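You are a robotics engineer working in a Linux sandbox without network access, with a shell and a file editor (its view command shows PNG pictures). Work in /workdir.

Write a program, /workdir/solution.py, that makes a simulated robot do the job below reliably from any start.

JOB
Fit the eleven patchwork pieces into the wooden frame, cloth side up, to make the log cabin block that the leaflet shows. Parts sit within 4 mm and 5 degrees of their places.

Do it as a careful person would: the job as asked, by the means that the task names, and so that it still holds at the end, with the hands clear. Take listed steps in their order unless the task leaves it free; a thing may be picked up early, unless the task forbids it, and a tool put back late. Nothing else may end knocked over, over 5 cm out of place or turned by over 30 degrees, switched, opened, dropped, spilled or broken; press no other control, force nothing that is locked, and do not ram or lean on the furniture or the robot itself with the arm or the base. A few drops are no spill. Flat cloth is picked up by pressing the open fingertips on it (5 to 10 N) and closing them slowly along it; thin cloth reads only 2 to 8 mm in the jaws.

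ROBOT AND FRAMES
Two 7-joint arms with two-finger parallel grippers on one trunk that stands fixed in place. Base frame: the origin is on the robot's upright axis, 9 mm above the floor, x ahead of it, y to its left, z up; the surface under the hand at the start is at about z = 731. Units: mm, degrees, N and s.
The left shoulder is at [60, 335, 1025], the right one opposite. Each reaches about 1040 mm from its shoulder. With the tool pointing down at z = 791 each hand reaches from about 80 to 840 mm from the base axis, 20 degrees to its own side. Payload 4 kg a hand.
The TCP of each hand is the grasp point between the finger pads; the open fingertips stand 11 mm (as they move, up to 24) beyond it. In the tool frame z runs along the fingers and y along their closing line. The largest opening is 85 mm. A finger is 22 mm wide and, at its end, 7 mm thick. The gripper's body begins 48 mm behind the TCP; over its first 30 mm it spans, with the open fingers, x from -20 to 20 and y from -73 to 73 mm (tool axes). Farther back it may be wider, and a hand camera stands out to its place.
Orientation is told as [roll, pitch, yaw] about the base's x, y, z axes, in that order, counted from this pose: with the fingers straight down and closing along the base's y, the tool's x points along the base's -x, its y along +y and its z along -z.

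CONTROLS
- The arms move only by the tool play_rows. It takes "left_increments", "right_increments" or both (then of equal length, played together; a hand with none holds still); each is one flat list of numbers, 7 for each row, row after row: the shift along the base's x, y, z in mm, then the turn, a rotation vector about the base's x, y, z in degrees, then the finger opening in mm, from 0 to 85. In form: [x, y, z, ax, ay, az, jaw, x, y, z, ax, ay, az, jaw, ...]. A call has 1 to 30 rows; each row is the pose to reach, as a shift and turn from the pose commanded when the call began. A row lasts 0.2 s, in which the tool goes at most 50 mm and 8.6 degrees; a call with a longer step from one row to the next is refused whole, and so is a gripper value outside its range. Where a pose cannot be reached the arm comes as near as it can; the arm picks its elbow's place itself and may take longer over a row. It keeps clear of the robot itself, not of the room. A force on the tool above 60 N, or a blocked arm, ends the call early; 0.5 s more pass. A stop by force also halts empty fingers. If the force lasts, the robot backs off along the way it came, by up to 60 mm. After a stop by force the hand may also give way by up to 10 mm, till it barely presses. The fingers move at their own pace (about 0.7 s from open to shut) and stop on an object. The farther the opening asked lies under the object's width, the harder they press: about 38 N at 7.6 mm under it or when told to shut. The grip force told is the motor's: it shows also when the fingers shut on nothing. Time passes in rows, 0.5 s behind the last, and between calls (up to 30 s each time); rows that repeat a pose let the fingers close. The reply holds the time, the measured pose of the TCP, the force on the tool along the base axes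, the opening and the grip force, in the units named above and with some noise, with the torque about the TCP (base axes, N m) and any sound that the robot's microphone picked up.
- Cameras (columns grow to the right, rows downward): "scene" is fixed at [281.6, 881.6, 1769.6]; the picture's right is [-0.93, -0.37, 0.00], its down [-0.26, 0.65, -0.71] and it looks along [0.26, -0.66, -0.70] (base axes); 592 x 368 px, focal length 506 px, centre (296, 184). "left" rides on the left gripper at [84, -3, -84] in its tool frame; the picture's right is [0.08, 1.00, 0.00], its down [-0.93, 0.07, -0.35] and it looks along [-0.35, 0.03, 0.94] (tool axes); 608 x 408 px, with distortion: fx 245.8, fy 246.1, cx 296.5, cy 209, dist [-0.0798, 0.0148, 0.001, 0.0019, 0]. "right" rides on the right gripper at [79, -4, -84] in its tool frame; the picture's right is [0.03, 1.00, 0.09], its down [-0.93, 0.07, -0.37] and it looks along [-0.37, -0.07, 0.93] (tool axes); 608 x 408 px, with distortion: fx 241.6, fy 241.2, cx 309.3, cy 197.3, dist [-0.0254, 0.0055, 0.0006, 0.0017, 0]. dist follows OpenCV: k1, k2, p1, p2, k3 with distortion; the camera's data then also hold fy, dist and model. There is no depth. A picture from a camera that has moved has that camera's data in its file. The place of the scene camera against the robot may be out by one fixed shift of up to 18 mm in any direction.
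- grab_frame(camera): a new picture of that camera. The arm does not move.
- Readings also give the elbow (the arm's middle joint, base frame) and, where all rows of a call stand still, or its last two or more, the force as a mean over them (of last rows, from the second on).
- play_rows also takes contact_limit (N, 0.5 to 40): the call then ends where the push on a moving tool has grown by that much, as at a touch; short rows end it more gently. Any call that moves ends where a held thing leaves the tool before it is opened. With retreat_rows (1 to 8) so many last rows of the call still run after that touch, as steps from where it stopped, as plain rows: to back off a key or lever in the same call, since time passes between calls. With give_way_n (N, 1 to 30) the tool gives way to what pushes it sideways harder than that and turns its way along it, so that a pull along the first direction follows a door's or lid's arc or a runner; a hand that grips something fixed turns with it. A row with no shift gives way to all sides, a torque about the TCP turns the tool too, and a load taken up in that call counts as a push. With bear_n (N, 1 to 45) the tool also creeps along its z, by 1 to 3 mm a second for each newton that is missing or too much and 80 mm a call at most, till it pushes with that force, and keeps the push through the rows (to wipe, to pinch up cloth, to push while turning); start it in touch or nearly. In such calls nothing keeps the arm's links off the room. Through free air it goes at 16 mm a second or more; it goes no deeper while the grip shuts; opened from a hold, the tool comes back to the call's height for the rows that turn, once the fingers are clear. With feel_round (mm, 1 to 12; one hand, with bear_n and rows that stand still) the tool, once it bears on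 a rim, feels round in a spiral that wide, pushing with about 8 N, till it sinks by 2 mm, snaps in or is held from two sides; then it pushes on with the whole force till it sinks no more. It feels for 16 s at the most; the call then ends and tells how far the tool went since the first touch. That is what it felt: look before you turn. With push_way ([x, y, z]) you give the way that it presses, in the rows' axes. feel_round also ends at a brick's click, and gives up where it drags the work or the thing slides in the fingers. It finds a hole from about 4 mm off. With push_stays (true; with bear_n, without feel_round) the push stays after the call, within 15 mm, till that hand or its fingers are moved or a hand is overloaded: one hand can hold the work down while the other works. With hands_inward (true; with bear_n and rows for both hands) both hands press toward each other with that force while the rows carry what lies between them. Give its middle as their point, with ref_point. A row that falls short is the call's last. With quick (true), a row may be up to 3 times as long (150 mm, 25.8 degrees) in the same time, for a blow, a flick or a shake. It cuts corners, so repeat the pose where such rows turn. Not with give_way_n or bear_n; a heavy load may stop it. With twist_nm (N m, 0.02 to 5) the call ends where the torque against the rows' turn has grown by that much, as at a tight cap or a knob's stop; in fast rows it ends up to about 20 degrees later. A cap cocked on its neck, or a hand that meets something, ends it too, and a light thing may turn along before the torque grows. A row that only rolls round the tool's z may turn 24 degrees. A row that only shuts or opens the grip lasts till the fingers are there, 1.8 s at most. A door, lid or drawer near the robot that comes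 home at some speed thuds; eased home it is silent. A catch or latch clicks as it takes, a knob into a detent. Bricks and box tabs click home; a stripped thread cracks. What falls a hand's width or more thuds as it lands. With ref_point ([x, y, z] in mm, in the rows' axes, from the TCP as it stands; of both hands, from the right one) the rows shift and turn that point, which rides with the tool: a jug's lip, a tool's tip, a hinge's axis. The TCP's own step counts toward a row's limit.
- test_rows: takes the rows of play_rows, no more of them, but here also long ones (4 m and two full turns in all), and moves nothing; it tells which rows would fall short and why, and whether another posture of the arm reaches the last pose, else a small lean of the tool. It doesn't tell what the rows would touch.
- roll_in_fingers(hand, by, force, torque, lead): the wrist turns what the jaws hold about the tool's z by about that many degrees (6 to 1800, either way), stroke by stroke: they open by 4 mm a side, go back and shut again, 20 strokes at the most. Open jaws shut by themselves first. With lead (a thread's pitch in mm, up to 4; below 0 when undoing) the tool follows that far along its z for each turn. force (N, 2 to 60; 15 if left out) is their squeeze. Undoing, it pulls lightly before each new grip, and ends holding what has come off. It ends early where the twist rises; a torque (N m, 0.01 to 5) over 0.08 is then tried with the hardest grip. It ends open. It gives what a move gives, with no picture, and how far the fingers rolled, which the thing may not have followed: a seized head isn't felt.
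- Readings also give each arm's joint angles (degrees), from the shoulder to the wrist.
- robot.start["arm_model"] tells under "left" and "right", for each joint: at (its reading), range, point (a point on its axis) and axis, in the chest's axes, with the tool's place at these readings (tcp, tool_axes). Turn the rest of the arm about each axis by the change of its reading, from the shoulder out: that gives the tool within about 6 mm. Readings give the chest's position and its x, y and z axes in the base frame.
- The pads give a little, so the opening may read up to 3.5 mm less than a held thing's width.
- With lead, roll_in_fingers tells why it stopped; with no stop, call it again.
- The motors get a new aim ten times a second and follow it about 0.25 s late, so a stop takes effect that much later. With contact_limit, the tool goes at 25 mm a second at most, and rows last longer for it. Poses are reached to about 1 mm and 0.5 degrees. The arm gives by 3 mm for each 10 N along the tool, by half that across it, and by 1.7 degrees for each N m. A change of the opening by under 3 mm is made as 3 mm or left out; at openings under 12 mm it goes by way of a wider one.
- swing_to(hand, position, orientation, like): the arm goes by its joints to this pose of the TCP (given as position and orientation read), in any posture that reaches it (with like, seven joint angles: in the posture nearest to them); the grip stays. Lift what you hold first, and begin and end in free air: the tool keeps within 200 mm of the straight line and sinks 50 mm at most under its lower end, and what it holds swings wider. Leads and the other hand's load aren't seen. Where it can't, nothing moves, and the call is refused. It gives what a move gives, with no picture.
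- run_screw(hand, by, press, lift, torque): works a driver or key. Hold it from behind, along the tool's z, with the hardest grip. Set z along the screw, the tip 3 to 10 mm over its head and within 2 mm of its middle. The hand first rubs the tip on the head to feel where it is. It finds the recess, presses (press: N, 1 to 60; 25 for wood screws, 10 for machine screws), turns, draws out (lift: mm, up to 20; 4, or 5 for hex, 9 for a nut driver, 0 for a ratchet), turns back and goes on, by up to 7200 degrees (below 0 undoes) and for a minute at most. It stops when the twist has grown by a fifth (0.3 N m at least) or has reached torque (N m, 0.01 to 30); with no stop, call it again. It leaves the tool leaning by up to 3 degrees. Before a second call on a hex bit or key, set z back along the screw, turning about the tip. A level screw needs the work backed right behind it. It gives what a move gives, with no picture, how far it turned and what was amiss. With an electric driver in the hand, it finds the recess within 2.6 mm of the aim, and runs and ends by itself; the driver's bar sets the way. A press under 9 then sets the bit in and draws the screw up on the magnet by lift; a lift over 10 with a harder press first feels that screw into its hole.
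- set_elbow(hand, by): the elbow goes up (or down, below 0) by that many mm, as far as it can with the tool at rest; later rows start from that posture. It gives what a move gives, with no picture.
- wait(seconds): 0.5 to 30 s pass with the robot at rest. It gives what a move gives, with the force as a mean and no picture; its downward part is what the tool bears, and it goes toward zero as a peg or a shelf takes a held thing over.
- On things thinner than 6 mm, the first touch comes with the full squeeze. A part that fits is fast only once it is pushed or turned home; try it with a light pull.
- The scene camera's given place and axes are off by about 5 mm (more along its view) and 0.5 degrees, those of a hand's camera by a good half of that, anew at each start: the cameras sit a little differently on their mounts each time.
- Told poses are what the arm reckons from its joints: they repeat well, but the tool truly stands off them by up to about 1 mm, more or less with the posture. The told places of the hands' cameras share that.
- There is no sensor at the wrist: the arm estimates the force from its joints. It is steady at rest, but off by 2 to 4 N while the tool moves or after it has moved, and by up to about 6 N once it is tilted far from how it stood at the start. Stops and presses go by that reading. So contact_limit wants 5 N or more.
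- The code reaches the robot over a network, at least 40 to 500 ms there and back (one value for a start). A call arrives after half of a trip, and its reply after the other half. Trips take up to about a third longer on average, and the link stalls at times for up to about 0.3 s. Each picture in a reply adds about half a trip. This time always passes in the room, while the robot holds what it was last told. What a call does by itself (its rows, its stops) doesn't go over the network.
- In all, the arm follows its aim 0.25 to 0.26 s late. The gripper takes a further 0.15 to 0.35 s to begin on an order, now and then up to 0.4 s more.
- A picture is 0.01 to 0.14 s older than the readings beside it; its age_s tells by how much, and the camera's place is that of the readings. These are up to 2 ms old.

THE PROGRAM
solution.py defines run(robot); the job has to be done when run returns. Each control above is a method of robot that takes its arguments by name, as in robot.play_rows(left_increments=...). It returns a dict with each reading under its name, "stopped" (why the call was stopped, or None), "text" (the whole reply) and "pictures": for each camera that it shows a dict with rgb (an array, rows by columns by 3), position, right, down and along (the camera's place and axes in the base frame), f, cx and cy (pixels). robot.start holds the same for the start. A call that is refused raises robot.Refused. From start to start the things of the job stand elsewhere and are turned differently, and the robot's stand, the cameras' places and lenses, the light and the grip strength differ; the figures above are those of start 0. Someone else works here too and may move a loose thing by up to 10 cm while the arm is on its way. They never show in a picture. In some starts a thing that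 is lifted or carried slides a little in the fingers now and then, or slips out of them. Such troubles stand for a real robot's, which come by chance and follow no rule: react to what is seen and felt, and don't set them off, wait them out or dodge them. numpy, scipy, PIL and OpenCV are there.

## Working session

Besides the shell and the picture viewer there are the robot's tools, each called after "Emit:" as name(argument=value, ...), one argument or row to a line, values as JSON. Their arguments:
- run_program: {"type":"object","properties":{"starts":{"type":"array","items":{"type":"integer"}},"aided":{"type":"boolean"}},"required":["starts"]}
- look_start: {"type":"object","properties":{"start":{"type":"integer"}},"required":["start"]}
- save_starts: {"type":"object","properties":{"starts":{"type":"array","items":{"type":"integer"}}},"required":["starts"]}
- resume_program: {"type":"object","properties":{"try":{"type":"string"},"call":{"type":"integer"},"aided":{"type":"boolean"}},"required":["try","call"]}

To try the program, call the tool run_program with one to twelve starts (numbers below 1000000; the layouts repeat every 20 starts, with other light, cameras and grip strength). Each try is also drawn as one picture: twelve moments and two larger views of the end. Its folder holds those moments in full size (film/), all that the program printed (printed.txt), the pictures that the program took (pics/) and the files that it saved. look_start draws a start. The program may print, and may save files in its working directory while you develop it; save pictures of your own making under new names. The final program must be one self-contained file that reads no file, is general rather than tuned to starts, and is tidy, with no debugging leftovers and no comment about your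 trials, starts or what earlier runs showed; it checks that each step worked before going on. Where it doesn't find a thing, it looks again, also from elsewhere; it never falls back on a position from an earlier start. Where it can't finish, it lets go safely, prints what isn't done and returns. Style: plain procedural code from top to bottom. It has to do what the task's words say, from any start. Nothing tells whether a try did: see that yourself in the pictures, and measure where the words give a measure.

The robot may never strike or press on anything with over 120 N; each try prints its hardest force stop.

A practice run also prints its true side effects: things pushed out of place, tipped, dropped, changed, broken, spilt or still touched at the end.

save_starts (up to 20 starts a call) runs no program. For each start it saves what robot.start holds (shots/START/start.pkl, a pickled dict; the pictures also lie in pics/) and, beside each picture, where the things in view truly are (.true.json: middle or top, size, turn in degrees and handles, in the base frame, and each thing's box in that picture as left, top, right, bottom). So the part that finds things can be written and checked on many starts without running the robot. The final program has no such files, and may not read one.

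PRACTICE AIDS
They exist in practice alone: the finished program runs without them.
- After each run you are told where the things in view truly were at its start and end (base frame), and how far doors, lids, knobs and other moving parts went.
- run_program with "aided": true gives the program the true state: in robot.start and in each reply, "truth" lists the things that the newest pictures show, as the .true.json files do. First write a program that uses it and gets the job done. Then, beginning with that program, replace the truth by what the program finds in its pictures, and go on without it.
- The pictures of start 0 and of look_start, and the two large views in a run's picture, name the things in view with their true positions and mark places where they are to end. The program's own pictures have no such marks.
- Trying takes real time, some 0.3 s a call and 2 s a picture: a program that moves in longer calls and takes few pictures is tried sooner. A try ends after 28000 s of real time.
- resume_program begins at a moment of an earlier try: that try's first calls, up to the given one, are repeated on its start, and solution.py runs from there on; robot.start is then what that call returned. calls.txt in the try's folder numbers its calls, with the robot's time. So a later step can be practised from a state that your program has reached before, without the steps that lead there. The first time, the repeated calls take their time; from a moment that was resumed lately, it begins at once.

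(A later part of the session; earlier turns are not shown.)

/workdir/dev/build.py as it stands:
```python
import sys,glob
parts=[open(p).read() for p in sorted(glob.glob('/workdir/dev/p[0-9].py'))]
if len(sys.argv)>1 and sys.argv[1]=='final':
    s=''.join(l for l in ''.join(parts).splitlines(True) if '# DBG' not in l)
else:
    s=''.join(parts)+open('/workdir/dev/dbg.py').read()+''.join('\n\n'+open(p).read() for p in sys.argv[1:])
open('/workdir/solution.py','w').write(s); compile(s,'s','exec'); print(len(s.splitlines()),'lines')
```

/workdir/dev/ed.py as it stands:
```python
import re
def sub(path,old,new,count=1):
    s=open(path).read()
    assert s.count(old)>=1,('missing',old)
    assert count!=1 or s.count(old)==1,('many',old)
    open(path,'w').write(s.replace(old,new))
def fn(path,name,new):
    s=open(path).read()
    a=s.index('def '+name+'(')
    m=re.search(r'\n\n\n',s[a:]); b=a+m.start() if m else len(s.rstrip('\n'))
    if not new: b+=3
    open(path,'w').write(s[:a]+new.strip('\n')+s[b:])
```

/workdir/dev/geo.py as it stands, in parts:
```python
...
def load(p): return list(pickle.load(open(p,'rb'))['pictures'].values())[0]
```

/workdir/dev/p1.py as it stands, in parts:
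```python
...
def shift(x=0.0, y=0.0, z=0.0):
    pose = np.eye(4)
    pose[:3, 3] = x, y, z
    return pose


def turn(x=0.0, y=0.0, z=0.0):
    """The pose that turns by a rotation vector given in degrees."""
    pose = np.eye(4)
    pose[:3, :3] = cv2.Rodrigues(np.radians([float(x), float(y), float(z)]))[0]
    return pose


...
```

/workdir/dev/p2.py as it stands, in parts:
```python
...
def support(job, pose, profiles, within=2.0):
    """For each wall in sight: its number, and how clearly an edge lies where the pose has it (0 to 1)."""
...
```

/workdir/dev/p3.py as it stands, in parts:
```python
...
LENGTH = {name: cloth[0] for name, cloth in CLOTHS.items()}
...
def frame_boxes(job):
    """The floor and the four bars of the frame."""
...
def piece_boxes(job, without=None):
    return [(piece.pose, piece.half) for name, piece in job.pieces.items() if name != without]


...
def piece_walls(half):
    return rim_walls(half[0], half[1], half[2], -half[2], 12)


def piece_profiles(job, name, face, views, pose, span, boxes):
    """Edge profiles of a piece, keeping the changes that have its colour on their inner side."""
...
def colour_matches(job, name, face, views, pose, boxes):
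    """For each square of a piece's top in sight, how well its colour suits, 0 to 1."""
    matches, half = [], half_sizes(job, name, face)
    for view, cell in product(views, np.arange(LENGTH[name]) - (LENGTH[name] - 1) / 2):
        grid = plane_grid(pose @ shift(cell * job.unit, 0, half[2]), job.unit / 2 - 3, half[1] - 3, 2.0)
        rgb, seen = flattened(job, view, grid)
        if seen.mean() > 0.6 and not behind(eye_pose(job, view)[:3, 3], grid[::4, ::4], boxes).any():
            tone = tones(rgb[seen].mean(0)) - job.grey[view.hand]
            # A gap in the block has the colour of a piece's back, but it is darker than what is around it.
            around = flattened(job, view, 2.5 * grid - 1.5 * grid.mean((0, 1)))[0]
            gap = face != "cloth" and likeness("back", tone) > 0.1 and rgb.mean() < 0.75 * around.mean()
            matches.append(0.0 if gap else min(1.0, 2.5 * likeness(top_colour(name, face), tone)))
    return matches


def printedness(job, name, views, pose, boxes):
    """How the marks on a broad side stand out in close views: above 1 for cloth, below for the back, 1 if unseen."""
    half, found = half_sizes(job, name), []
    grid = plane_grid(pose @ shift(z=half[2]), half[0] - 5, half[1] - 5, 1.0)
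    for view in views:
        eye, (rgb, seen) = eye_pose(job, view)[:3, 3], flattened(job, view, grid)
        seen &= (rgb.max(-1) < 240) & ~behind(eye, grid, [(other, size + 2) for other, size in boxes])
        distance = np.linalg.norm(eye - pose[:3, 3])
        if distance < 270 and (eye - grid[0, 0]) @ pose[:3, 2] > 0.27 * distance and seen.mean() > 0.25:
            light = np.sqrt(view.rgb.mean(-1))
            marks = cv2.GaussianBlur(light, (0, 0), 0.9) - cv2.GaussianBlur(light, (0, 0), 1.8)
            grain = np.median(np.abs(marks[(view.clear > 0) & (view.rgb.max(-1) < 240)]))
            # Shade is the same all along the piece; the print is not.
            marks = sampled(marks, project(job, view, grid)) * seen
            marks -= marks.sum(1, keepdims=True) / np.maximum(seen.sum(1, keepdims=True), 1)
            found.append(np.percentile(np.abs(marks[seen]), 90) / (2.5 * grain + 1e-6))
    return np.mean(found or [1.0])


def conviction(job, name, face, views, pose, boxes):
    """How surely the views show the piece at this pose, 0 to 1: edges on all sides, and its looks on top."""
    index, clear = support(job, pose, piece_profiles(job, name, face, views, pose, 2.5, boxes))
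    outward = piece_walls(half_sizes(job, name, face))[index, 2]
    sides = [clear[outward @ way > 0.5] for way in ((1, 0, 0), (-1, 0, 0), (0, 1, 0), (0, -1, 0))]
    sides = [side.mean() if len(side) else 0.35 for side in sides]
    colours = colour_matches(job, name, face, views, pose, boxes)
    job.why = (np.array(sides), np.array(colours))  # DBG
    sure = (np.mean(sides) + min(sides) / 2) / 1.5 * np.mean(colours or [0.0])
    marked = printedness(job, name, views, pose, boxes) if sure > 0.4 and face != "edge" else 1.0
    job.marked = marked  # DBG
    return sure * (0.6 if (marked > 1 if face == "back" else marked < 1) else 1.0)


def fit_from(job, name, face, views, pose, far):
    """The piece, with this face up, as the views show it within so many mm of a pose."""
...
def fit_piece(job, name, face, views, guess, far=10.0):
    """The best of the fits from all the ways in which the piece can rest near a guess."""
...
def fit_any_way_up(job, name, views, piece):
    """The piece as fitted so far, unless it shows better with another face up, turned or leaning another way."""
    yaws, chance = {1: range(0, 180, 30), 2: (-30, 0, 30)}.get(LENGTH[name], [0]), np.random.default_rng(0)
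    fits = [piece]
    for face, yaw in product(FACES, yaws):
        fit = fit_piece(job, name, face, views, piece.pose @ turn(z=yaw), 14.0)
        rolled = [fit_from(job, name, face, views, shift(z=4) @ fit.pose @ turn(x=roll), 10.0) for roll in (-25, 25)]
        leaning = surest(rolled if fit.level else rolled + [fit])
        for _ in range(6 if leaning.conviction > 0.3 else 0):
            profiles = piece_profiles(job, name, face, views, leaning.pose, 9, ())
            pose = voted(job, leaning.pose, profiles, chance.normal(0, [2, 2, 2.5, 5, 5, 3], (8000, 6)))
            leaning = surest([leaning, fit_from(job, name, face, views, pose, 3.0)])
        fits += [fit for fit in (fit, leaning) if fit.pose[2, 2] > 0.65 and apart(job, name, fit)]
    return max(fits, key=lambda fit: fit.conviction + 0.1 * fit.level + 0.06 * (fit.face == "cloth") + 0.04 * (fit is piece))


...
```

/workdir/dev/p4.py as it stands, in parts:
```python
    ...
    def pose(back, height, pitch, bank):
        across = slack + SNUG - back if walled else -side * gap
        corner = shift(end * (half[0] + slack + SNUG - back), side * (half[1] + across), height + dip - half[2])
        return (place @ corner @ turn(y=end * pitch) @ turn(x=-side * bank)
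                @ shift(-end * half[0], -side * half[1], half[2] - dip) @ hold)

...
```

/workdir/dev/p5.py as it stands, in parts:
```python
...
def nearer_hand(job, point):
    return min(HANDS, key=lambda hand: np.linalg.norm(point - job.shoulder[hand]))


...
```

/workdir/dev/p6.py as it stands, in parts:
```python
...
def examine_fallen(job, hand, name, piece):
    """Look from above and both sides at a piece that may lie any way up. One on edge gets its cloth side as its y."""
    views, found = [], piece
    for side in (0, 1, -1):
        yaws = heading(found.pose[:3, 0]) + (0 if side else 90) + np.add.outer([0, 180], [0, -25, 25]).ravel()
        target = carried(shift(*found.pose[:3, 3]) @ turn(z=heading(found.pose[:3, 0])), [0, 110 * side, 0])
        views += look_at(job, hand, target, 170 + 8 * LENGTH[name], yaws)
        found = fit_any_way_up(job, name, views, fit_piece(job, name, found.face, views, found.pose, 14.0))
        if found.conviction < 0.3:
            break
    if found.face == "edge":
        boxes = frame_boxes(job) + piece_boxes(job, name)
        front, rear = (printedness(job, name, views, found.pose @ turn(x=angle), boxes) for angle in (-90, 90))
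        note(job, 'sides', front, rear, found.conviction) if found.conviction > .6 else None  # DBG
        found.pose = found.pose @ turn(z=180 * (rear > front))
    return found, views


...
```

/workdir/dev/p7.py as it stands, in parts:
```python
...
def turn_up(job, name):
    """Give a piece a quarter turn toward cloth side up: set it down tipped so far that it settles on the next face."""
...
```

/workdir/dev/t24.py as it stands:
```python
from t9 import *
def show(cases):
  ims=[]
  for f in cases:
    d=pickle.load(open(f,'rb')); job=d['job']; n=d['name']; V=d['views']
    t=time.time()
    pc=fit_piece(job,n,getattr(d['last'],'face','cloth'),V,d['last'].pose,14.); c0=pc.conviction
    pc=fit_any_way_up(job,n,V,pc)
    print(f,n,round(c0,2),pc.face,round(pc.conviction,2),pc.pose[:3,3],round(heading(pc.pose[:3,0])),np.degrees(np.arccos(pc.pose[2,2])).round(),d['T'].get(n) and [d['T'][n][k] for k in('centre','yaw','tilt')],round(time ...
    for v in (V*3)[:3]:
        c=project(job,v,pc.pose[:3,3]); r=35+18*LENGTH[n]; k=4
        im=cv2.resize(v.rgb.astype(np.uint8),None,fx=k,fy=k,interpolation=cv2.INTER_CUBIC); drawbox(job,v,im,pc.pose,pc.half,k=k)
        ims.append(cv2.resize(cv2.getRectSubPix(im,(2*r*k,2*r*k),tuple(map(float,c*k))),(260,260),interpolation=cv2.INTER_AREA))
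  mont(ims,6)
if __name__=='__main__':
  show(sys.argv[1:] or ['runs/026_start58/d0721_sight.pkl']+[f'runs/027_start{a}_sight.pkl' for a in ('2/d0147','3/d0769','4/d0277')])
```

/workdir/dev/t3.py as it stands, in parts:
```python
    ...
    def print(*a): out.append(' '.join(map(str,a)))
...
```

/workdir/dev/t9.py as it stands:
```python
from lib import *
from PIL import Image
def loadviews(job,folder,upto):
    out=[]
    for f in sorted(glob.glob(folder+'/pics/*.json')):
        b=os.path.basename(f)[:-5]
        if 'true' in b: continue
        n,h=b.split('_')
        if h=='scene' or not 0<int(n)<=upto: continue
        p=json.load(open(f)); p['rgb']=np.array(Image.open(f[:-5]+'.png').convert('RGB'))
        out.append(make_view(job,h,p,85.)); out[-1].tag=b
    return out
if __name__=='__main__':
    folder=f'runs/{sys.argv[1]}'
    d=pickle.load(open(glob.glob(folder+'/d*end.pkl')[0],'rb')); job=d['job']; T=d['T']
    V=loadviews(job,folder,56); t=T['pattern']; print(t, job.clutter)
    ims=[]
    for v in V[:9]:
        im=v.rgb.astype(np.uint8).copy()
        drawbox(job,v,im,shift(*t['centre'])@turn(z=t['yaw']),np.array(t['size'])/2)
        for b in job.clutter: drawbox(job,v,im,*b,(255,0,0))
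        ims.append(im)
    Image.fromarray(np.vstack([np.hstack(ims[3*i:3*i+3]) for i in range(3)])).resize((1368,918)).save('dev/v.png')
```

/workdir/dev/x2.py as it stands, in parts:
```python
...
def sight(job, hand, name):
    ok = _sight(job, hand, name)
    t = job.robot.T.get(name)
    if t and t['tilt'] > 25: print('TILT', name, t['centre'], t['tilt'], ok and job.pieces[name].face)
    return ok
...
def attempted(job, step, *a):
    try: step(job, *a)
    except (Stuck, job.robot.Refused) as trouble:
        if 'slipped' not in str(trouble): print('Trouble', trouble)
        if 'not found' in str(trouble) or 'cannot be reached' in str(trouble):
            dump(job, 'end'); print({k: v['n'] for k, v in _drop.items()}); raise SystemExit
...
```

```bash
cd /workdir; export OMP_NUM_THREADS=1; cat > dev/e.py <<'E'
from ed import *
p='dev/p3.py'
sub(p,'''        rolled = [fit_from(job, name, face, views, shift(z=4) @ fit.pose @ turn(x=roll), 10.0) for roll in (-25, 25)]
''','''        top = fit.pose @ shift(z=0.9 * fit.half[2] + 0.4 * fit.half[1])
        rolled = [fit_from(job, name, face, views, top @ turn(x=roll) @ shift(z=-fit.half[2]), 8.0) for roll in (-25, 25)]
''')
sub(p,'above 1 for cloth, below for the back, 1 if unseen.','above 1 for cloth, below for the back; or None.')
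sub(p,'    return np.mean(found or [1.0])','    return np.mean(found) if found else None')
sub(p,'''if sure > 0.4 and face != "edge" else 1.0
    job.marked = marked  # DBG
    return sure * (0.6 if (marked > 1 if face == "back" else marked < 1) else 1.0)''','''if sure > 0.4 and face != "edge" else None
    job.marked = marked  # DBG
    return sure * (0.6 if marked is not None and (marked > 1) != (face == "cloth") else 1.0)''')
p='dev/p6.py'
sub(p,'turn(x=angle), boxes) for angle','turn(x=angle), boxes) or 1.8 for angle')
sub('dev/x2.py',"or 'cannot be reached' in str(trouble)","or 'cannot be reached' in str(trouble) or 'side down' in str(trouble)")
E
python3 dev/e.py; python3 dev/t24.py runs/028_start3/d0508_sight.pkl runs/026_start58/d0721_sight.pkl runs/027_start3/d0769_sight.pkl
```

```text
runs/028_start3/d0508_sight.pkl blue 0.34 edge 0.34 [ 583.41 -144.68  770.03] -178 0.0 [[585.0, -140.0, 772.0], -178.0, 118] 1
runs/026_start58/d0721_sight.pkl red 0.21 edge 0.8 [696.94   4.43 769.64] -170 32.0 None 6
runs/027_start3/d0769_sight.pkl cream 0.16 cloth 0.69 [641.99 -20.   775.91] -90 30.0 [[645.0, 11.0, 775.0], -92.0, 143] 5
```

```bash
cd /workdir; export OMP_NUM_THREADS=1; cat > dev/e.py <<'E'
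from ed import *
sub('dev/p3.py','gap = face != "cloth" and','gap = name in job.fallen and')
sub('dev/t24.py',"    t=time.time()\n","    t=time.time(); job.fallen={n}\n")
E
python3 dev/e.py; python3 dev/t24.py runs/027_start3/d0769_sight.pkl; cat > dev/a.py <<'E'
from t9 import *
d=pickle.load(open('runs/028_start3/d0508_sight.pkl','rb')); job=d['job']; V=d['views']; n='blue'; job.fallen={n}
pc=fit_from(job,'blue','edge',V,shift(585,-140,772)@turn(z=2)@turn(x=28),3.)
boxes=[(o,s-1) for o,s in frame_boxes(job)[1:]+piece_boxes(job,n)]
W=piece_walls(pc.half)
for p in piece_profiles(job,n,pc.face,V,pc.pose,2.5,boxes):
    k=np.flatnonzero(W[p.index,2,1]>.5)[3]
    print(p.width[k],p.strength[k][::2],p.peak[k].nonzero(),p.insides[0][k][10],p.insides[1][k][10],p.outer[k][10])
E
python3 dev/a.py
```

```text
runs/027_start3/d0769_sight.pkl cream 0.01 edge 0.12 [646.23 -13.56 791.18] -90 0.0 [[645.0, 11.0, 775.0], -92.0, 143] 2
24.27341799079754 [0.43 0.45 0.31 0.08 0.04 0.04 0.04 0.03 0.03 0.02 0.01] (array([], dtype=int64),) [4.53 0.1  0.2 ] [4.7  0.09 0.12] [-0.68 -0.09 -0.21]
21.102895936676994 [0.34 0.37 0.39 0.4  0.17 0.04 0.04 0.04 0.04 0.03 0.02] (array([1]),) [4.66 0.12 0.22] [ 4.7   0.04 -0.03] [-0.55 -0.08 -0.2 ]
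11.40512618469155 [0.26 0.1  0.02 0.03 0.03 0.04 0.04 0.04 0.04 0.03 0.03] (array([12]),) [4.72 0.12 0.23] [4.77 0.12 0.2 ] [-0.52 -0.09 -0.19]
```

```bash
cd /workdir; export OMP_NUM_THREADS=1; cat > dev/e.py <<'E'
from ed import *
sub('dev/p3.py','''    index, clear = support(job, pose, piece_profiles(job, name, face, views, pose, 2.5, boxes))
''','''    within = 2.0 if face == "cloth" else 3.0
    index, clear = support(job, pose, piece_profiles(job, name, face, views, pose, within + 0.5, boxes), within)
''')
E
python3 dev/e.py; python3 dev/t24.py runs/028_start3/d0508_sight.pkl runs/026_start58/d0721_sight.pkl runs/029_start4/*fallen.pkl runs/029_start3/d0[1-4]*fallen.pkl | cut -c6-
```

```text
028_start3/d0508_sight.pkl blue 0.37 edge 0.37 [ 583.41 -144.68  770.03] -178 0.0 [[585.0, -140.0, 772.0], -178.0, 118] 1
026_start58/d0721_sight.pkl red 0.21 edge 0.87 [696.95   4.3  769.34] -168 30.0 None 8
029_start4/d0173_fallen.pkl beige 0.81 cloth 0.81 [643.06  75.35 756.41] 98 3.0 [[643.0, 76.0, 758.0], -81.0, 3] 4
029_start4/d0363_fallen.pkl purple 0.08 cloth 0.08 [764.2  -88.07 759.98] 30 11.0 [[751.0, -77.0, 748.0], 60.0, 0] 0
029_start4/d0462_fallen.pkl blue 0.92 cloth 0.97 [701.52 230.07 755.45] -172 45.0 [[701.0, 230.0, 756.0], -172.0, 43] 2
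029_start4/d0515_fallen.pkl blue 0.8 edge 0.8 [684.75 220.74 755.38] 8 0.0 [[684.0, 220.0, 756.0], -171.0, 90] 2
029_start4/d0704_fallen.pkl pink 0.23 cloth 0.2 [751.21 219.16 761.04] 12 0.0 [[740.0, 227.0, 760.0], 43.0, 19] 1
029_start4/d0720_fallen.pkl pink 0.9 cloth 0.9 [740.38 227.44 758.85] 43 22.0 [[740.0, 227.0, 760.0], 43.0, 19] 2
029_start4/d1001_fallen.pkl green 0.85 cloth 0.94 [669.02 -19.46 760.1 ] -126 26.0 [[670.0, -20.0, 761.0], -126.0, 25] 6
029_start4/d1257_fallen.pkl red 0.27 edge 0.82 [628.32 223.36 754.45] 20 3.0 [[628.0, 224.0, 756.0], 108.0, 90] 4
029_start3/d0153_fallen.pkl beige 0.68 cloth 0.76 [559.12   1.45 769.25] -89 9.0 [[563.0, 1.0, 772.0], -89.0, 3] 4
029_start3/d0309_fallen.pkl purple 0.01 edge 0.13 [638.81 316.03 784.23] 174 21.0 [[624.0, 320.0, 770.0], -7.0, 34] 0
029_start3/d0324_fallen.pkl purple 0.86 cloth 0.94 [623.18 318.83 769.44] 173 36.0 [[624.0, 320.0, 770.0], -7.0, 34] 2
029_start3/d0453_fallen.pkl blue 0.19 edge 0.78 [ 575.08 -125.65  770.29] -179 0.0 [[577.0, -126.0, 771.0], -180.0, 90] 1
029_start3/d0499_fallen.pkl blue 0.0 back 0.92 [ 552.63 -221.79  762.28] 61 0.0 [[554.0, -223.0, 763.0], -119.0, 180] 1
```

```bash
cd /workdir; export OMP_NUM_THREADS=1; cat > dev/a.py <<'E'
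from t9 import *
d=pickle.load(open('runs/028_start3/d0508_sight.pkl','rb')); job=d['job']; V=d['views']; n='blue'; job.fallen={n}
pc=fit_from(job,'blue','edge',V,shift(585,-140,772)@turn(z=2)@turn(x=28),3.); print(pc.conviction,job.why[0],pc.pose[:3,3])
fit=fit_piece(job,n,'edge',V,d['last'].pose,14.)
top = fit.pose @ shift(z=0.9 * fit.half[2] + 0.4 * fit.half[1])
for roll in (-25,25):
    P=top @ turn(x=roll) @ shift(z=-fit.half[2]); pc=fit_from(job, n, 'edge', V, P, 8.0); print(P[:3,3],pc.conviction,job.why[0],pc.pose[:3,3],pc.pose[2,:3])
E
python3 dev/a.py
cat > dev/x3.py <<'E'
_advance = advance
_done = {}
def advance(job, name, may):
    # stands each short piece on edge, then lays it on its cloth side
    if LENGTH[name] <= 2 and _done.get(name, 0) < 2:
        if not sight(job, nearer_hand(job, job.pieces[name].pose[:3, 3]), name): return
        piece = job.pieces[name]
        if piece.face == 'cloth':
            global pick
            _pick = pick
            def pick(job, name, grasp):
                job.pieces[name].face = 'cloth'; return _pick(job, name, grasp)
            piece.face = 'back'
            try: turn_up(job, name)
            finally: pick = _pick
            if name in job.pieces and job.pieces[name].face == 'back': job.pieces[name].face = 'cloth'
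            job.fallen.add(name)
        else:
            piece.pose = piece.pose @ turn(z=180); turn_up(job, name); _done[name] = 2
        return
    _advance(job, name, may)
DROP_MAX = 0
E
python3 dev/build.py dev/x2.py dev/x3.py
```

```text
0.6289876543209929 [0.93 0.72 0.38 0.99] [ 583.18 -139.57  770.87]
[ 583.21 -137.92  773.13] 0.5081187267538955 [0.76 0.89 0.99 0.14] [ 583.3  -140.    771.17] [ 0.01 -0.37  0.93]
[ 583.61 -151.44  773.13] 0.2927072631536502 [0.52 0.27 0.   0.96] [ 583.99 -154.72  774.12] [0.01 0.41 0.91]
2181 lines
```

Emit:
run_program(
  starts=[9],
  aided=true,
)

```text
start 9: the program ran to its end; ended at 1412 s after 707 calls; force stops 0; side effects: none; picture: runs/030_start9/film.png
truly, at the start (base frame, mm): red patchwork square middle [496.0, 228.0, 755.0], turned -130.0 degrees; cream patchwork square middle [503.0, 5.0, 755.0], turned -109.0 degrees; yellow patchwork strip middle [800.0, 335.0, 755.0], turned 0.0 degrees; green patchwork strip middle [637.0, -97.0, 755.0], turned 12.0 degrees; teal patchwork strip middle [618.0, 233.0, 755.0], turned -164.0 degrees; pink patchwork strip middle [756.0, -133.0, 755.0], turned -170.0 degrees; white patchwork strip middle [495.0, -204.0, 755.0], turned 161.0 degrees; blue patchwork strip middle [680.0, 358.0, 755.0], turned 157.0 degrees; purple patchwork strip middle [685.0, -195.0, 755.0], turned 177.0 degrees; orange patchwork strip middle [727.0, 442.0, 755.0], turned 16.0 degrees; beige patchwork strip middle [758.0, -289.0, 755.0], turned -39.0 degrees; wooden block frame middle [648.0, 76.0, 754.0], turned -88.0 degrees; red-edged project board middle [648.0, 76.0, 742.0], turned -88.0 degrees
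truly, at the end (base frame, mm): red patchwork square middle [662.0, 92.0, 760.0], turned 2.0 degrees; cream patchwork square middle [664.0, 55.0, 760.0], turned -178.0 degrees; yellow patchwork strip middle [629.0, 74.0, 760.0], turned -88.0 degrees; green patchwork strip middle [645.0, 125.0, 760.0], turned 2.0 degrees; teal patchwork strip middle [699.0, 93.0, 760.0], turned -88.0 degrees; pink patchwork strip middle [665.0, 21.0, 760.0], turned -178.0 degrees; white patchwork strip middle [595.0, 72.0, 760.0], turned -88.0 degrees; blue patchwork strip middle [646.0, 159.0, 760.0], turned -178.0 degrees; purple patchwork strip middle [733.0, 92.0, 760.0], turned 92.0 degrees; orange patchwork strip middle [666.0, -13.0, 760.0], turned 2.0 degrees; beige patchwork strip middle [561.0, 70.0, 760.0], turned -88.0 degrees; case middle [682.0, 807.0, 764.0], turned -82.0 degrees; pattern binder middle [887.0, -461.0, 888.0], turned -92.0 degrees; tomato pincushion middle [911.0, 506.0, 757.0]
[205] not there any more purple 0.0 [0.1 0.1 0.1 0.1 0.1] ('true', [675.0, -255.0, 755.0], 177.0, 0)
[424] turn green back True right ('true', [637.0, -97.0, 755.0], 12.0, 0)
[456] sides 0.88 5.79 0.8
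TILT green [628.0, -102.0, 763.0] 90 edge
[456] turn green edge True right ('true', [628.0, -102.0, 763.0], 2.0, 90)
TILT green [629.0, -123.0, 755.0] 180 back
[498] turn green back True left ('true', [629.0, -123.0, 755.0], -179.0, 180)
[547] sides 5.38 1.11 0.77
TILT green [629.0, -151.0, 763.0] 90 edge
[547] turn green edge True right ('true', [629.0, -151.0, 763.0], 92.0, 90)
[660] turn yellow back True None ('true', [800.0, 335.0, 755.0], 0.0, 0)
[690] turn yellow back True left ('true', [643.0, 276.0, 755.0], 2.0, 0)
[721] sides 0.78 2.27 0.93
TILT yellow [643.0, 251.0, 763.0] 90 edge
[721] turn yellow edge True left ('true', [643.0, 251.0, 763.0], 1.0, 90)
TILT yellow [642.0, 278.0, 755.0] 180 back
[751] turn yellow back True left ('true', [642.0, 278.0, 755.0], 2.0, 180)
[837] sides 0.94 1.44 0.93
TILT yellow [643.0, 252.0, 763.0] 90 edge
[837] turn yellow edge True left ('true', [643.0, 252.0, 763.0], 2.0, 90)
[914] turn cream back True right ('true', [503.0, 5.0, 755.0], -109.0, 0)
[959] sides 0.74 2.73 0.93
TILT cream [529.0, -104.0, 763.0] 90 edge
[959] turn cream edge True right ('true', [529.0, -104.0, 763.0], -178.0, 90)
TILT cream [529.0, -128.0, 755.0] 180 back
[1013] turn cream back True right ('true', [529.0, -128.0, 755.0], 1.0, 180)
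[1056] sides 2.0 1.18 0.96
TILT cream [529.0, -104.0, 763.0] 90 edge
[1056] turn cream edge True right ('true', [529.0, -104.0, 763.0], 2.0, 90)
[1197] turn red back True left ('true', [496.0, 228.0, 755.0], -130.0, 0)
[1231] sides 0.83 3.04 0.77
TILT red [518.0, 248.0, 763.0] 90 edge
[1231] turn red edge True left ('true', [518.0, 248.0, 763.0], -178.0, 90)
TILT red [517.0, 273.0, 755.0] 180 back
[1266] turn red back True left ('true', [517.0, 273.0, 755.0], -180.0, 180)
[1305] sides 2.08 0.88 0.76
TILT red [518.0, 249.0, 763.0] 90 edge
[1305] turn red edge True left ('true', [518.0, 249.0, 763.0], 2.0, 90)
{'leaflet': 0.89, 'second': 0.46, 'frame': 0.99, 'confirm': 0.86, 'colour': 1.0} 
All eleven pieces are fitted.
drops 0
```

```bash
cd /workdir && ls dev && wc -l dev/p*.py && python3 dev/build.py final && wc solution.py && sed -n 1,400p solution.py
```

```text
a.py
b.py
bak1
base.py
build.py
cols.pkl
dbg.py
e.py
ed.py
geo.py
lib.py
m_left0.png
m_left1.png
m_right0.png
m_right1.png
m_scene0.png
m_scene1.png
mont.py
p1.py
p2.py
p3.py
p4.py
p5.py
p6.py
p7.py
p8.py
sight.py
t1.py
t10.py
t11.py
t12.py
t13.py
t14.py
t15.py
t16.py
t17.py
t18.py
t19.py
t2.py
t20.py
t21.py
t22.py
t23.py
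t24.py
t25.py
t26.py
t3.py
t4.py
t5.py
t6.py
t7.py
t8.py
t9.py
trail.py
v.png
x0.py
x1.py
x2.py
x3.py
   232 dev/p1.py
   345 dev/p2.py
   430 dev/p3.py
   341 dev/p4.py
   147 dev/p5.py
   217 dev/p6.py
   314 dev/p7.py
    52 dev/p8.py
  2078 total
2033 lines
  2033  13348 100903 solution.py
"""Fit the eleven patchwork pieces into the frame, as the leaflet shows.

Poses are 4 x 4 matrices in the base frame, in mm. The frame's and the board's
own axes are x away from the robot, y to its left and z up; a piece's are x
along its length and z out of its cloth side.
"""
from heapq import heappop, heappush
from itertools import groupby, product
from types import SimpleNamespace

import cv2
import numpy as np
from scipy.optimize import least_squares, minimize
from scipy.spatial import ConvexHull
from scipy.spatial.transform import Rotation

HANDS = ("left", "right")
SIDE = {"left": 1.0, "right": -1.0}
OTHER = {"left": "right", "right": "left"}
DOWN = np.diag([-1.0, 1.0, -1.0, 1.0])
UPPER_ARM, FOREARM = 421.0, 314.0
WRIST = 309.5           # from the wrist's bend to the TCP
STRETCH = 729.0         # farthest usable distance of the wrist from the shoulder
TABLE_GUESS = 740.0


class Stuck(Exception):
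    """A step cannot be done."""


# ---------------------------------------------------------------- geometry

def shift(x=0.0, y=0.0, z=0.0):
    pose = np.eye(4)
    pose[:3, 3] = x, y, z
    return pose


def turn(x=0.0, y=0.0, z=0.0):
    """The pose that turns by a rotation vector given in degrees."""
    pose = np.eye(4)
    pose[:3, :3] = cv2.Rodrigues(np.radians([float(x), float(y), float(z)]))[0]
    return pose


def inverse(pose):
    back = np.eye(4)
    back[:3, :3] = pose[:3, :3].T
    back[:3, 3] = -pose[:3, :3].T @ pose[:3, 3]
    return back


def carried(pose, points):
    """Points given in the axes of a pose, in the axes that the pose is given in."""
    return np.asarray(points, float) @ pose[:3, :3].T + pose[:3, 3]


def turn_vector(pose):
    return Rotation.from_matrix(pose[:3, :3]).as_rotvec(degrees=True)


def heading(vector):
    return np.degrees(np.arctan2(vector[1], vector[0]))


def wrapped(angle, period=360.0):
    return (angle + period / 2) % period - period / 2


def tool_pose(position, yaw, lean=(0.0, 0.0)):
    return shift(*position) @ turn(*lean) @ turn(z=yaw) @ DOWN


def lean_and_yaw(pose):
    """Split a tool pose into a lean (a level rotation vector) and a yaw."""
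    up = -pose[:3, 2]
    axis = np.array([-up[1], up[0]])
    sine = np.linalg.norm(axis)
    lean = axis / max(sine, 1e-9) * np.degrees(np.arctan2(sine, up[2]))
    return lean, heading(-(turn(*-lean) @ pose)[:3, 0])


def tip_reach(opening):
    """How far the fingertips stand beyond the TCP."""
    return float(np.interp(opening, [0, 15, 32, 45, 60, 72, 85], [24.3, 24.6, 23.7, 22.0, 19.1, 15.8, 11.3]))


# ------------------------------------------------------------------ motion

def measured(job, hand):
    pose = shift(*job.reading[hand + "_position"])
    pose[:3, :3] = Rotation.from_euler("xyz", job.reading[hand + "_orientation"], degrees=True).as_matrix()
    return pose @ DOWN


def arm_line(job, hand, pose):
    """From the shoulder to the wrist."""
    return pose[:3, 3] - WRIST * pose[:3, 2] - job.shoulder[hand]


def winding(job, hand, pose):
    """The tool's yaw against the arm, 0 to 360: the last joint cannot pass through 0."""
    return (lean_and_yaw(pose)[1] - heading(arm_line(job, hand, pose))) % 360


def wrist_bend(line, pose):
    """How far the tool is bent down from the forearm, with the elbow above the arm's line."""
    length, level = np.linalg.norm(line), np.hypot(*line[:2])
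    slope = np.arctan2(line[2], level) - np.arccos((length ** 2 + FOREARM ** 2 - UPPER_ARM ** 2) / (2 * length * FOREARM))
    return np.degrees(slope - np.arctan2(pose[2, 2], pose[:2, 2] @ line[:2] / level))


def in_reach(job, hand, pose, spare=0.0):
    line = arm_line(job, hand, pose)
    return (330 < np.linalg.norm(line) < STRETCH - spare and 20 < wrist_bend(line, pose) < 112
            and 14 < winding(job, hand, pose) < 346)


def leaned_into_reach(job, hand, pose, spare=8.0, about=None, least=0):
    """The pose, leaning toward the shoulder (about the TCP or another point) as little as the arm needs."""
    line = arm_line(job, hand, pose)
    axis = np.array([line[1], -line[0]]) / np.hypot(*line[:2])
    pivot = shift(*(pose[:3, 3] if about is None else about))
    for angle in range(min(least, 54), 55):
        leaned = pivot @ turn(*axis * angle) @ inverse(pivot) @ pose
        if np.linalg.norm(arm_line(job, hand, leaned)) < STRETCH - spare:
            break
    return leaned


def arm_chain(job, hand, angles):
    """The tool's pose, and each joint's axis and a point on it, at these joint angles."""
    model, pose, axes, points = job.robot.start["arm_model"][hand], shift(*job.reading["chest position"]), [], []
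    for angle, at, point, axis in zip(angles, model["at"], np.array(model["point"]), np.array(model["axis"])):
        axes.append(pose[:3, :3] @ axis)
        points.append(carried(pose, point))
        pose = pose @ shift(*point) @ turn(*axis * (angle - at)) @ shift(*-point)
    tool = shift(*model["tcp"])
    tool[:3, :3] = np.transpose(model["tool_axes"])
    return pose @ tool, np.array(axes), np.array(points)


def elbow_track(job, hand, poses):
    """Where the elbow will be as the tool goes through the poses: the arm moves its joints as little as it can."""
    angles = np.array(job.reading[hand + "_joint angles"], float)
    for pose in poses:
        for _ in range(2):
            tool, axes, points = arm_chain(job, hand, angles)
            rates = np.vstack([np.radians(np.cross(axes, tool[:3, 3] - points).T), axes.T])
            angles += np.linalg.pinv(rates) @ [*(pose - tool)[:3, 3], *turn_vector(pose @ inverse(tool))]
        yield points[3]


def play(job, hand, poses, jaw=None, **options):
    """Go through the poses, one row each. Tells whether the last one was reached."""
    if jaw is not None:
        job.jaw[hand] = float(np.clip(jaw, 0, 85))
    for first in range(0, len(poses), 30):
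        aim, part, rows = job.aim[hand], poses[first:first + 30], []
        for pose in part:
            rows += [*(pose[:3, 3] - aim[:3, 3]), *turn_vector(pose @ inverse(aim)), job.jaw[hand]]
        job.reading = job.robot.play_rows(**{hand + "_increments": [float(v) for v in rows]}, **options)
        actual, aim = measured(job, hand), part[-1]
        gap, twist = actual[:3, 3] - aim[:3, 3], turn_vector(inverse(aim) @ actual)
        if job.held and job.held.hand == hand and job.reading[hand + "_opening"] < job.held.width - 6:
            job.aim[hand] = actual
            job.fallen.add(job.held.name)
            raise Stuck(f"the {part_with(job).name} piece slipped out of the fingers")
        if job.reading["stopped"] or np.linalg.norm(gap) > 5 or np.linalg.norm(twist) > 2.5:
            job.aim[hand] = actual
            return False
        # The robot does not tell its commanded pose, so our copy is drawn toward the readings.
        gap *= 1.0 if np.linalg.norm(gap) > 1.7 else 0.2
        twist *= 1.0 if np.linalg.norm(twist) > 0.9 else 0.2
        job.aim[hand] = shift(*gap) @ aim @ turn(*twist)
    return True


def straight(start, end, step=30.0, swing=6.0):
    """Poses along the straight way from one pose to another, the first one left out."""
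    way, twist = end[:3, 3] - start[:3, 3], turn_vector(inverse(start) @ end)
    count = max(1, int(np.ceil(max(np.linalg.norm(way) / step, np.linalg.norm(twist) / swing))))
    return [shift(*way * k / count) @ start @ turn(*twist * k / count) for k in range(1, count + 1)]


def move(job, hand, *stations, step=30.0, swing=6.0, tries=1, **options):
    """Go straight from station to station. A further try goes on from where the one before was stopped."""
    poses = [job.aim[hand]]
    for station in stations:
        poses += straight(poses[-1], station, step, swing)
    for _ in range(tries):
        if play(job, hand, poses[1:] or poses, **options):
            return True
        poses = poses[np.argmin([np.linalg.norm((pose - job.aim[hand]) * [30, 30, 30, 1]) for pose in poses]):]
    return False


def sweep(job, hand, start, wound, end):
    """Poses from start (where the tool's winding is as given) to end, the way round that the wrist allows."""
    (lean0, yaw0), (lean1, yaw1) = lean_and_yaw(start), lean_and_yaw(end)
    spin = (winding(job, hand, end) - wound
            + wrapped(heading(arm_line(job, hand, end)) - heading(arm_line(job, hand, start))))
    spin += wrapped(yaw1 - yaw0 - spin)
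    way = end[:3, 3] - start[:3, 3]
    count = int(np.ceil(max(np.linalg.norm(way) / 32, np.hypot(spin, np.linalg.norm(lean1 - lean0)) / 6.5, 1)))
    pace = np.array([0.3, 0.7] + [1.0] * max(count - 2, 0) + [0.7, 0.3])
    poses = [start]
    for part in np.cumsum(pace) / pace.sum():
        pose = tool_pose(start[:3, 3] + part * way, yaw0 + part * spin, lean0 + part * (lean1 - lean0))
        poses += straight(poses[-1], leaned_into_reach(job, hand, pose, 0.0), 45.0, 8.0)
    return poses[1:]


def present_winding(job, hand):
    told = 180 - SIDE[hand] * job.reading[hand + "_joint angles"][6]
    return told + wrapped(winding(job, hand, job.aim[hand]) - told)


def viewpoint(job, hand, target, distance, yaw, lean=0):
    """The tool pose from which the hand's camera sees a point clear of the fingers."""
    sighted = carried(job.mount[hand], distance * np.array([0.0, -0.22, 0.975]))
    return leaned_into_reach(job, hand, tool_pose(target, yaw) @ shift(*-sighted), 10.0, target, lean)


def camera_pose(picture):
    pose = shift(*picture["position"])
    left, _, right = np.linalg.svd(np.array([picture["right"], picture["down"], picture["along"]], float).T)
    pose[:3, :3] = left @ right
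    return pose


# ---------------------------------------------------------------- pictures

CORNERS = np.array(list(product((-1.0, 1.0), repeat=3)))


def block(low, high):
    """The eight corners of an upright box."""
    return np.where(CORNERS < 0, low, high).astype(float)


def gripper_hulls(opening):
    """Convex parts, in the tool's axes, that together hold all that a hand camera sees of its gripper."""
    tip, half = tip_reach(opening), opening / 2
    hulls = [np.vstack([block([-32, -36, -72], [32, 36, -62]), block([-20, -36, -62], [20, 36, -50])])]
    for side in (np.array([1, 1, 1]), np.array([1, -1, 1])):
        end = block([-11, half, tip], [11, half + 8, tip])
        back = block([-9, half, tip - 38], [9, half + 14, tip - 8])
        root = block([-13, half, tip - 44], [13, half + 15, tip - 36])
        joint = block([-17, half, tip - 58], [17, half + 28, tip - 44])
        knuckle = block([-20, 4, -80], [20, 52 + half / 2, -66])
        hulls += [np.vstack([end, back, root]) * side, np.vstack([joint, knuckle]) * side]
    return hulls


def eye_pose(job, view):
    return view.told @ job.fix[view.hand]


def project(job, view, points):
    """Pixels of points of the base frame; far outside the picture for what the camera cannot see."""
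    local = carried(inverse(eye_pose(job, view)), points)
    depth = np.maximum(local[..., 2], 1e-3)
    x, y = local[..., 0] / depth, local[..., 1] / depth
    k1, k2, p1, p2, k3 = view.dist
    inside = x * x + y * y < view.widest
    square = np.minimum(x * x + y * y, view.widest)
    gain = 1 + square * (k1 + square * (k2 + square * k3))
    column = x * gain + inside * (2 * p1 * x * y + p2 * (square + 2 * x * x))
    row = y * gain + inside * (p1 * (square + 2 * y * y) + 2 * p2 * x * y)
    return np.clip(np.stack([column, row], -1) * view.focal + view.centre, -3000, 3000)


def sampled(image, pixels):
    flat = pixels.reshape(-1, pixels.shape[-2], 2).astype(np.float32)
    return cv2.remap(image, flat, None, cv2.INTER_LINEAR).reshape(pixels.shape[:-1] + image.shape[2:])


def tones(rgb):
    """Logarithmic brightness, redness and yellowness: shade and colour casts only shift them."""
    red, green, blue = np.moveaxis(np.log(np.maximum(rgb, 0) + 8.0), -1, 0)
    light = np.log(rgb @ np.float32([0.3, 0.55, 0.15]) + 8.0)
    return np.stack([light, red - green, (red + green) / 2 - blue], -1).astype(np.float32)


def make_view(job, hand, picture, opening):
    """A hand camera's picture with its lens, its place, and where the gripper leaves it clear."""
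    view = SimpleNamespace(
        hand=hand, told=camera_pose(picture), rgb=picture["rgb"].astype(np.float32),
        focal=np.array([picture["f"], picture.get("fy", picture["f"])]),
        centre=np.array([picture["cx"], picture["cy"]]), dist=np.array(picture.get("dist", np.zeros(5)), float))
    view.tool = view.told @ inverse(job.mount[hand])
    lens = np.array([[view.focal[0], 0, view.centre[0]], [0, view.focal[1], view.centre[1]], [0, 0, 1]])
    pixels = np.dstack(np.indices(view.rgb.shape[:2], np.float32)[::-1])
    rays = cv2.undistortPoints(pixels.reshape(-1, 1, 2), lens, view.dist).reshape(pixels.shape)
    view.widest = 1.05 * float((rays ** 2).sum(-1).max())
    hidden = np.zeros((1000, 1000), np.uint8)
    for hull in gripper_hulls(opening):
        local = carried(inverse(job.mount[hand] @ job.fix[hand]), hull)
        spots = 500 + 250 * local[:, :2] / np.maximum(local[:, 2:], 2.0)
        cv2.fillConvexPoly(hidden, cv2.convexHull(np.round(spots).astype(np.int32)), 1)
    hidden = cv2.dilate(sampled(hidden, 500 + 250 * rays), np.ones((5, 5), np.uint8))
    view.clear = 1 - hidden.astype(np.float32)
    return view


def look(job, hand):
    picture = job.robot.grab_frame(camera=hand)["pictures"][hand]
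    return make_view(job, hand, picture, job.reading[hand + "_opening"])


def behind(eye, points, boxes):
    """Which points are hidden from the eye by any of the boxes (pose, half sizes)."""
    hidden = np.zeros(points.shape[:-1], bool)
    for pose, half in boxes:
        start = carried(inverse(pose), eye)
        way = carried(inverse(pose), points) - start
        way[np.abs(way) < 1e-9] = 1e-9
        one, two = (-half - start) / way, (half - start) / way
        enter, leave = np.minimum(one, two).max(-1), np.maximum(one, two).min(-1)
        hidden |= (enter < leave) & (enter < 1) & (leave > 0)
    return hidden


def plane_grid(pose, half_x, half_y, pitch):
    """Points on a pose's xy plane; rows run along its y, columns along its x."""
    x, y = np.meshgrid(np.arange(-half_x, half_x + 0.01, pitch), np.arange(-half_y, half_y + 0.01, pitch))
    return carried(pose, np.stack([x, y, np.zeros_like(x)], -1))


def flattened(job, view, grid):
    """The picture's colours at the points of a grid, and where they are seen at all."""
    pixels = project(job, view, grid)
    return sampled(view.rgb, pixels), sampled(view.clear, pixels) > 0.99


def oblong(size, half_x, half_y, angle):
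    """A kernel that is 1 within a turned rectangle; all lengths in pixels."""
    y, x = np.mgrid[-size:size + 1, -size:size + 1]
    cos, sin = np.cos(np.radians(angle)), np.sin(np.radians(angle))
    inside = np.minimum(half_x - np.abs(cos * x + sin * y), half_y - np.abs(cos * y - sin * x))
    return np.clip(inside + 0.5, 0, 1).astype(np.float32)


def mean_under(image, kernel):
    return cv2.filter2D(image, -1, kernel / kernel.sum(), borderType=cv2.BORDER_CONSTANT)


# ------------------------------------------------------------ edge fitting

FINE = 0.25             # pixels between the samples across an edge


def rim_walls(half_x, half_y, top, foot, pitch, facing=1.0):
    """Short stretches of the four walls of a rectangle: rows of top point, half stretch, outward way, drop."""
    walls = []
    for out in ([1, 0, 0], [0, 1, 0], [-1, 0, 0], [0, -1, 0]):
        out = np.array(out, float)
        along = np.array([-out[1], out[0], 0])
        distance, length = (half_x, half_y - 2) if out[0] else (half_y, half_x - 2)
        count = max(2, round(2 * length / pitch))
        for place in (np.arange(count) + 0.5) * 2 * length / count - length:
            walls.append([out * distance + along * place + [0, 0, top], along * length / count,
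                          out * facing, [0, 0, foot - top]])
    return np.array(walls)


def edge_profile(job, view, pose, walls, span, boxes):
    """For each wall in sight, how well the picture shows it at each shift across its expected place."""
    eye = eye_pose(job, view)[:3, 3]
    top = carried(pose, walls[:, 0])
    along, out, drop = (walls[:, k] @ pose[:3, :3].T for k in (1, 2, 3))
    facing = ((eye - top) * out).sum(1) > 0
    outline = top + drop * facing[:, None]
    line = project(job, view, outline[:, None] + along[:, None] * np.linspace(-1, 1, 15)[:, None])
    middle, tangent = line[:, 7], line[:, -1] - line[:, 0]
    length = np.linalg.norm(tangent, axis=1)
    normal = tangent[:, ::-1] * [1, -1] / np.maximum(length, 1e-6)[:, None]
    normal *= np.sign(((project(job, view, outline + out) - middle) * normal).sum(1))[:, None]
    width = ((middle - project(job, view, top)) * normal).sum(1)
    probes = np.stack([np.full(len(top), 3.0), -width - 3.0], 1)
    probes = line[:, ::7, None] + normal[:, None, None] * probes[:, None, :, None]
    seen = (length > 2) & (sampled(view.clear, probes).min((1, 2)) > 0.99)
    ends = along[:, None] * np.array([-1, 0, 1])[:, None]
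    seen &= ~behind(eye, top[:, None] + ends, boxes).any(1)
    if not seen.any():
        return None
    footless = behind(eye, outline[:, None] + ends, boxes).any(1)[seen]
    line, normal, width = line[seen], normal[seen], width[seen]
    steps = np.arange(-span - 4, span + 4 + FINE / 2, FINE)
    rise, changes, insides = 0.0, [], []
    for back in (np.where(footless, width, 0), width):
        pixels = line[:, :, None] + normal[:, None, None] * (steps - back[:, None])[:, None, :, None]
        colours = cv2.GaussianBlur(np.sort(sampled(view.rgb, pixels), axis=1)[:, 2:9].mean(1), (17, 1), 3.0)
        clear = cv2.erode(sampled(view.clear, pixels[:, ::7]).min(1), np.ones((1, 21), np.uint8))[:, 16:-16] > 0.99
        step = (colours[:, 18:-14] - colours[:, 14:-18]) / np.sqrt(colours.mean((1, 2), keepdims=True) + 8)
        rise = rise + np.linalg.norm(step - 0.75 * step.mean(-1, keepdims=True), axis=-1)
        insides.append(tones(colours[:, 8:-24]) - job.grey[view.hand])
        changes.append((tones(colours[:, 24:-8]) - tones(colours[:, 8:-24])) * clear[..., None])
    peak = np.zeros(rise.shape, bool)
```

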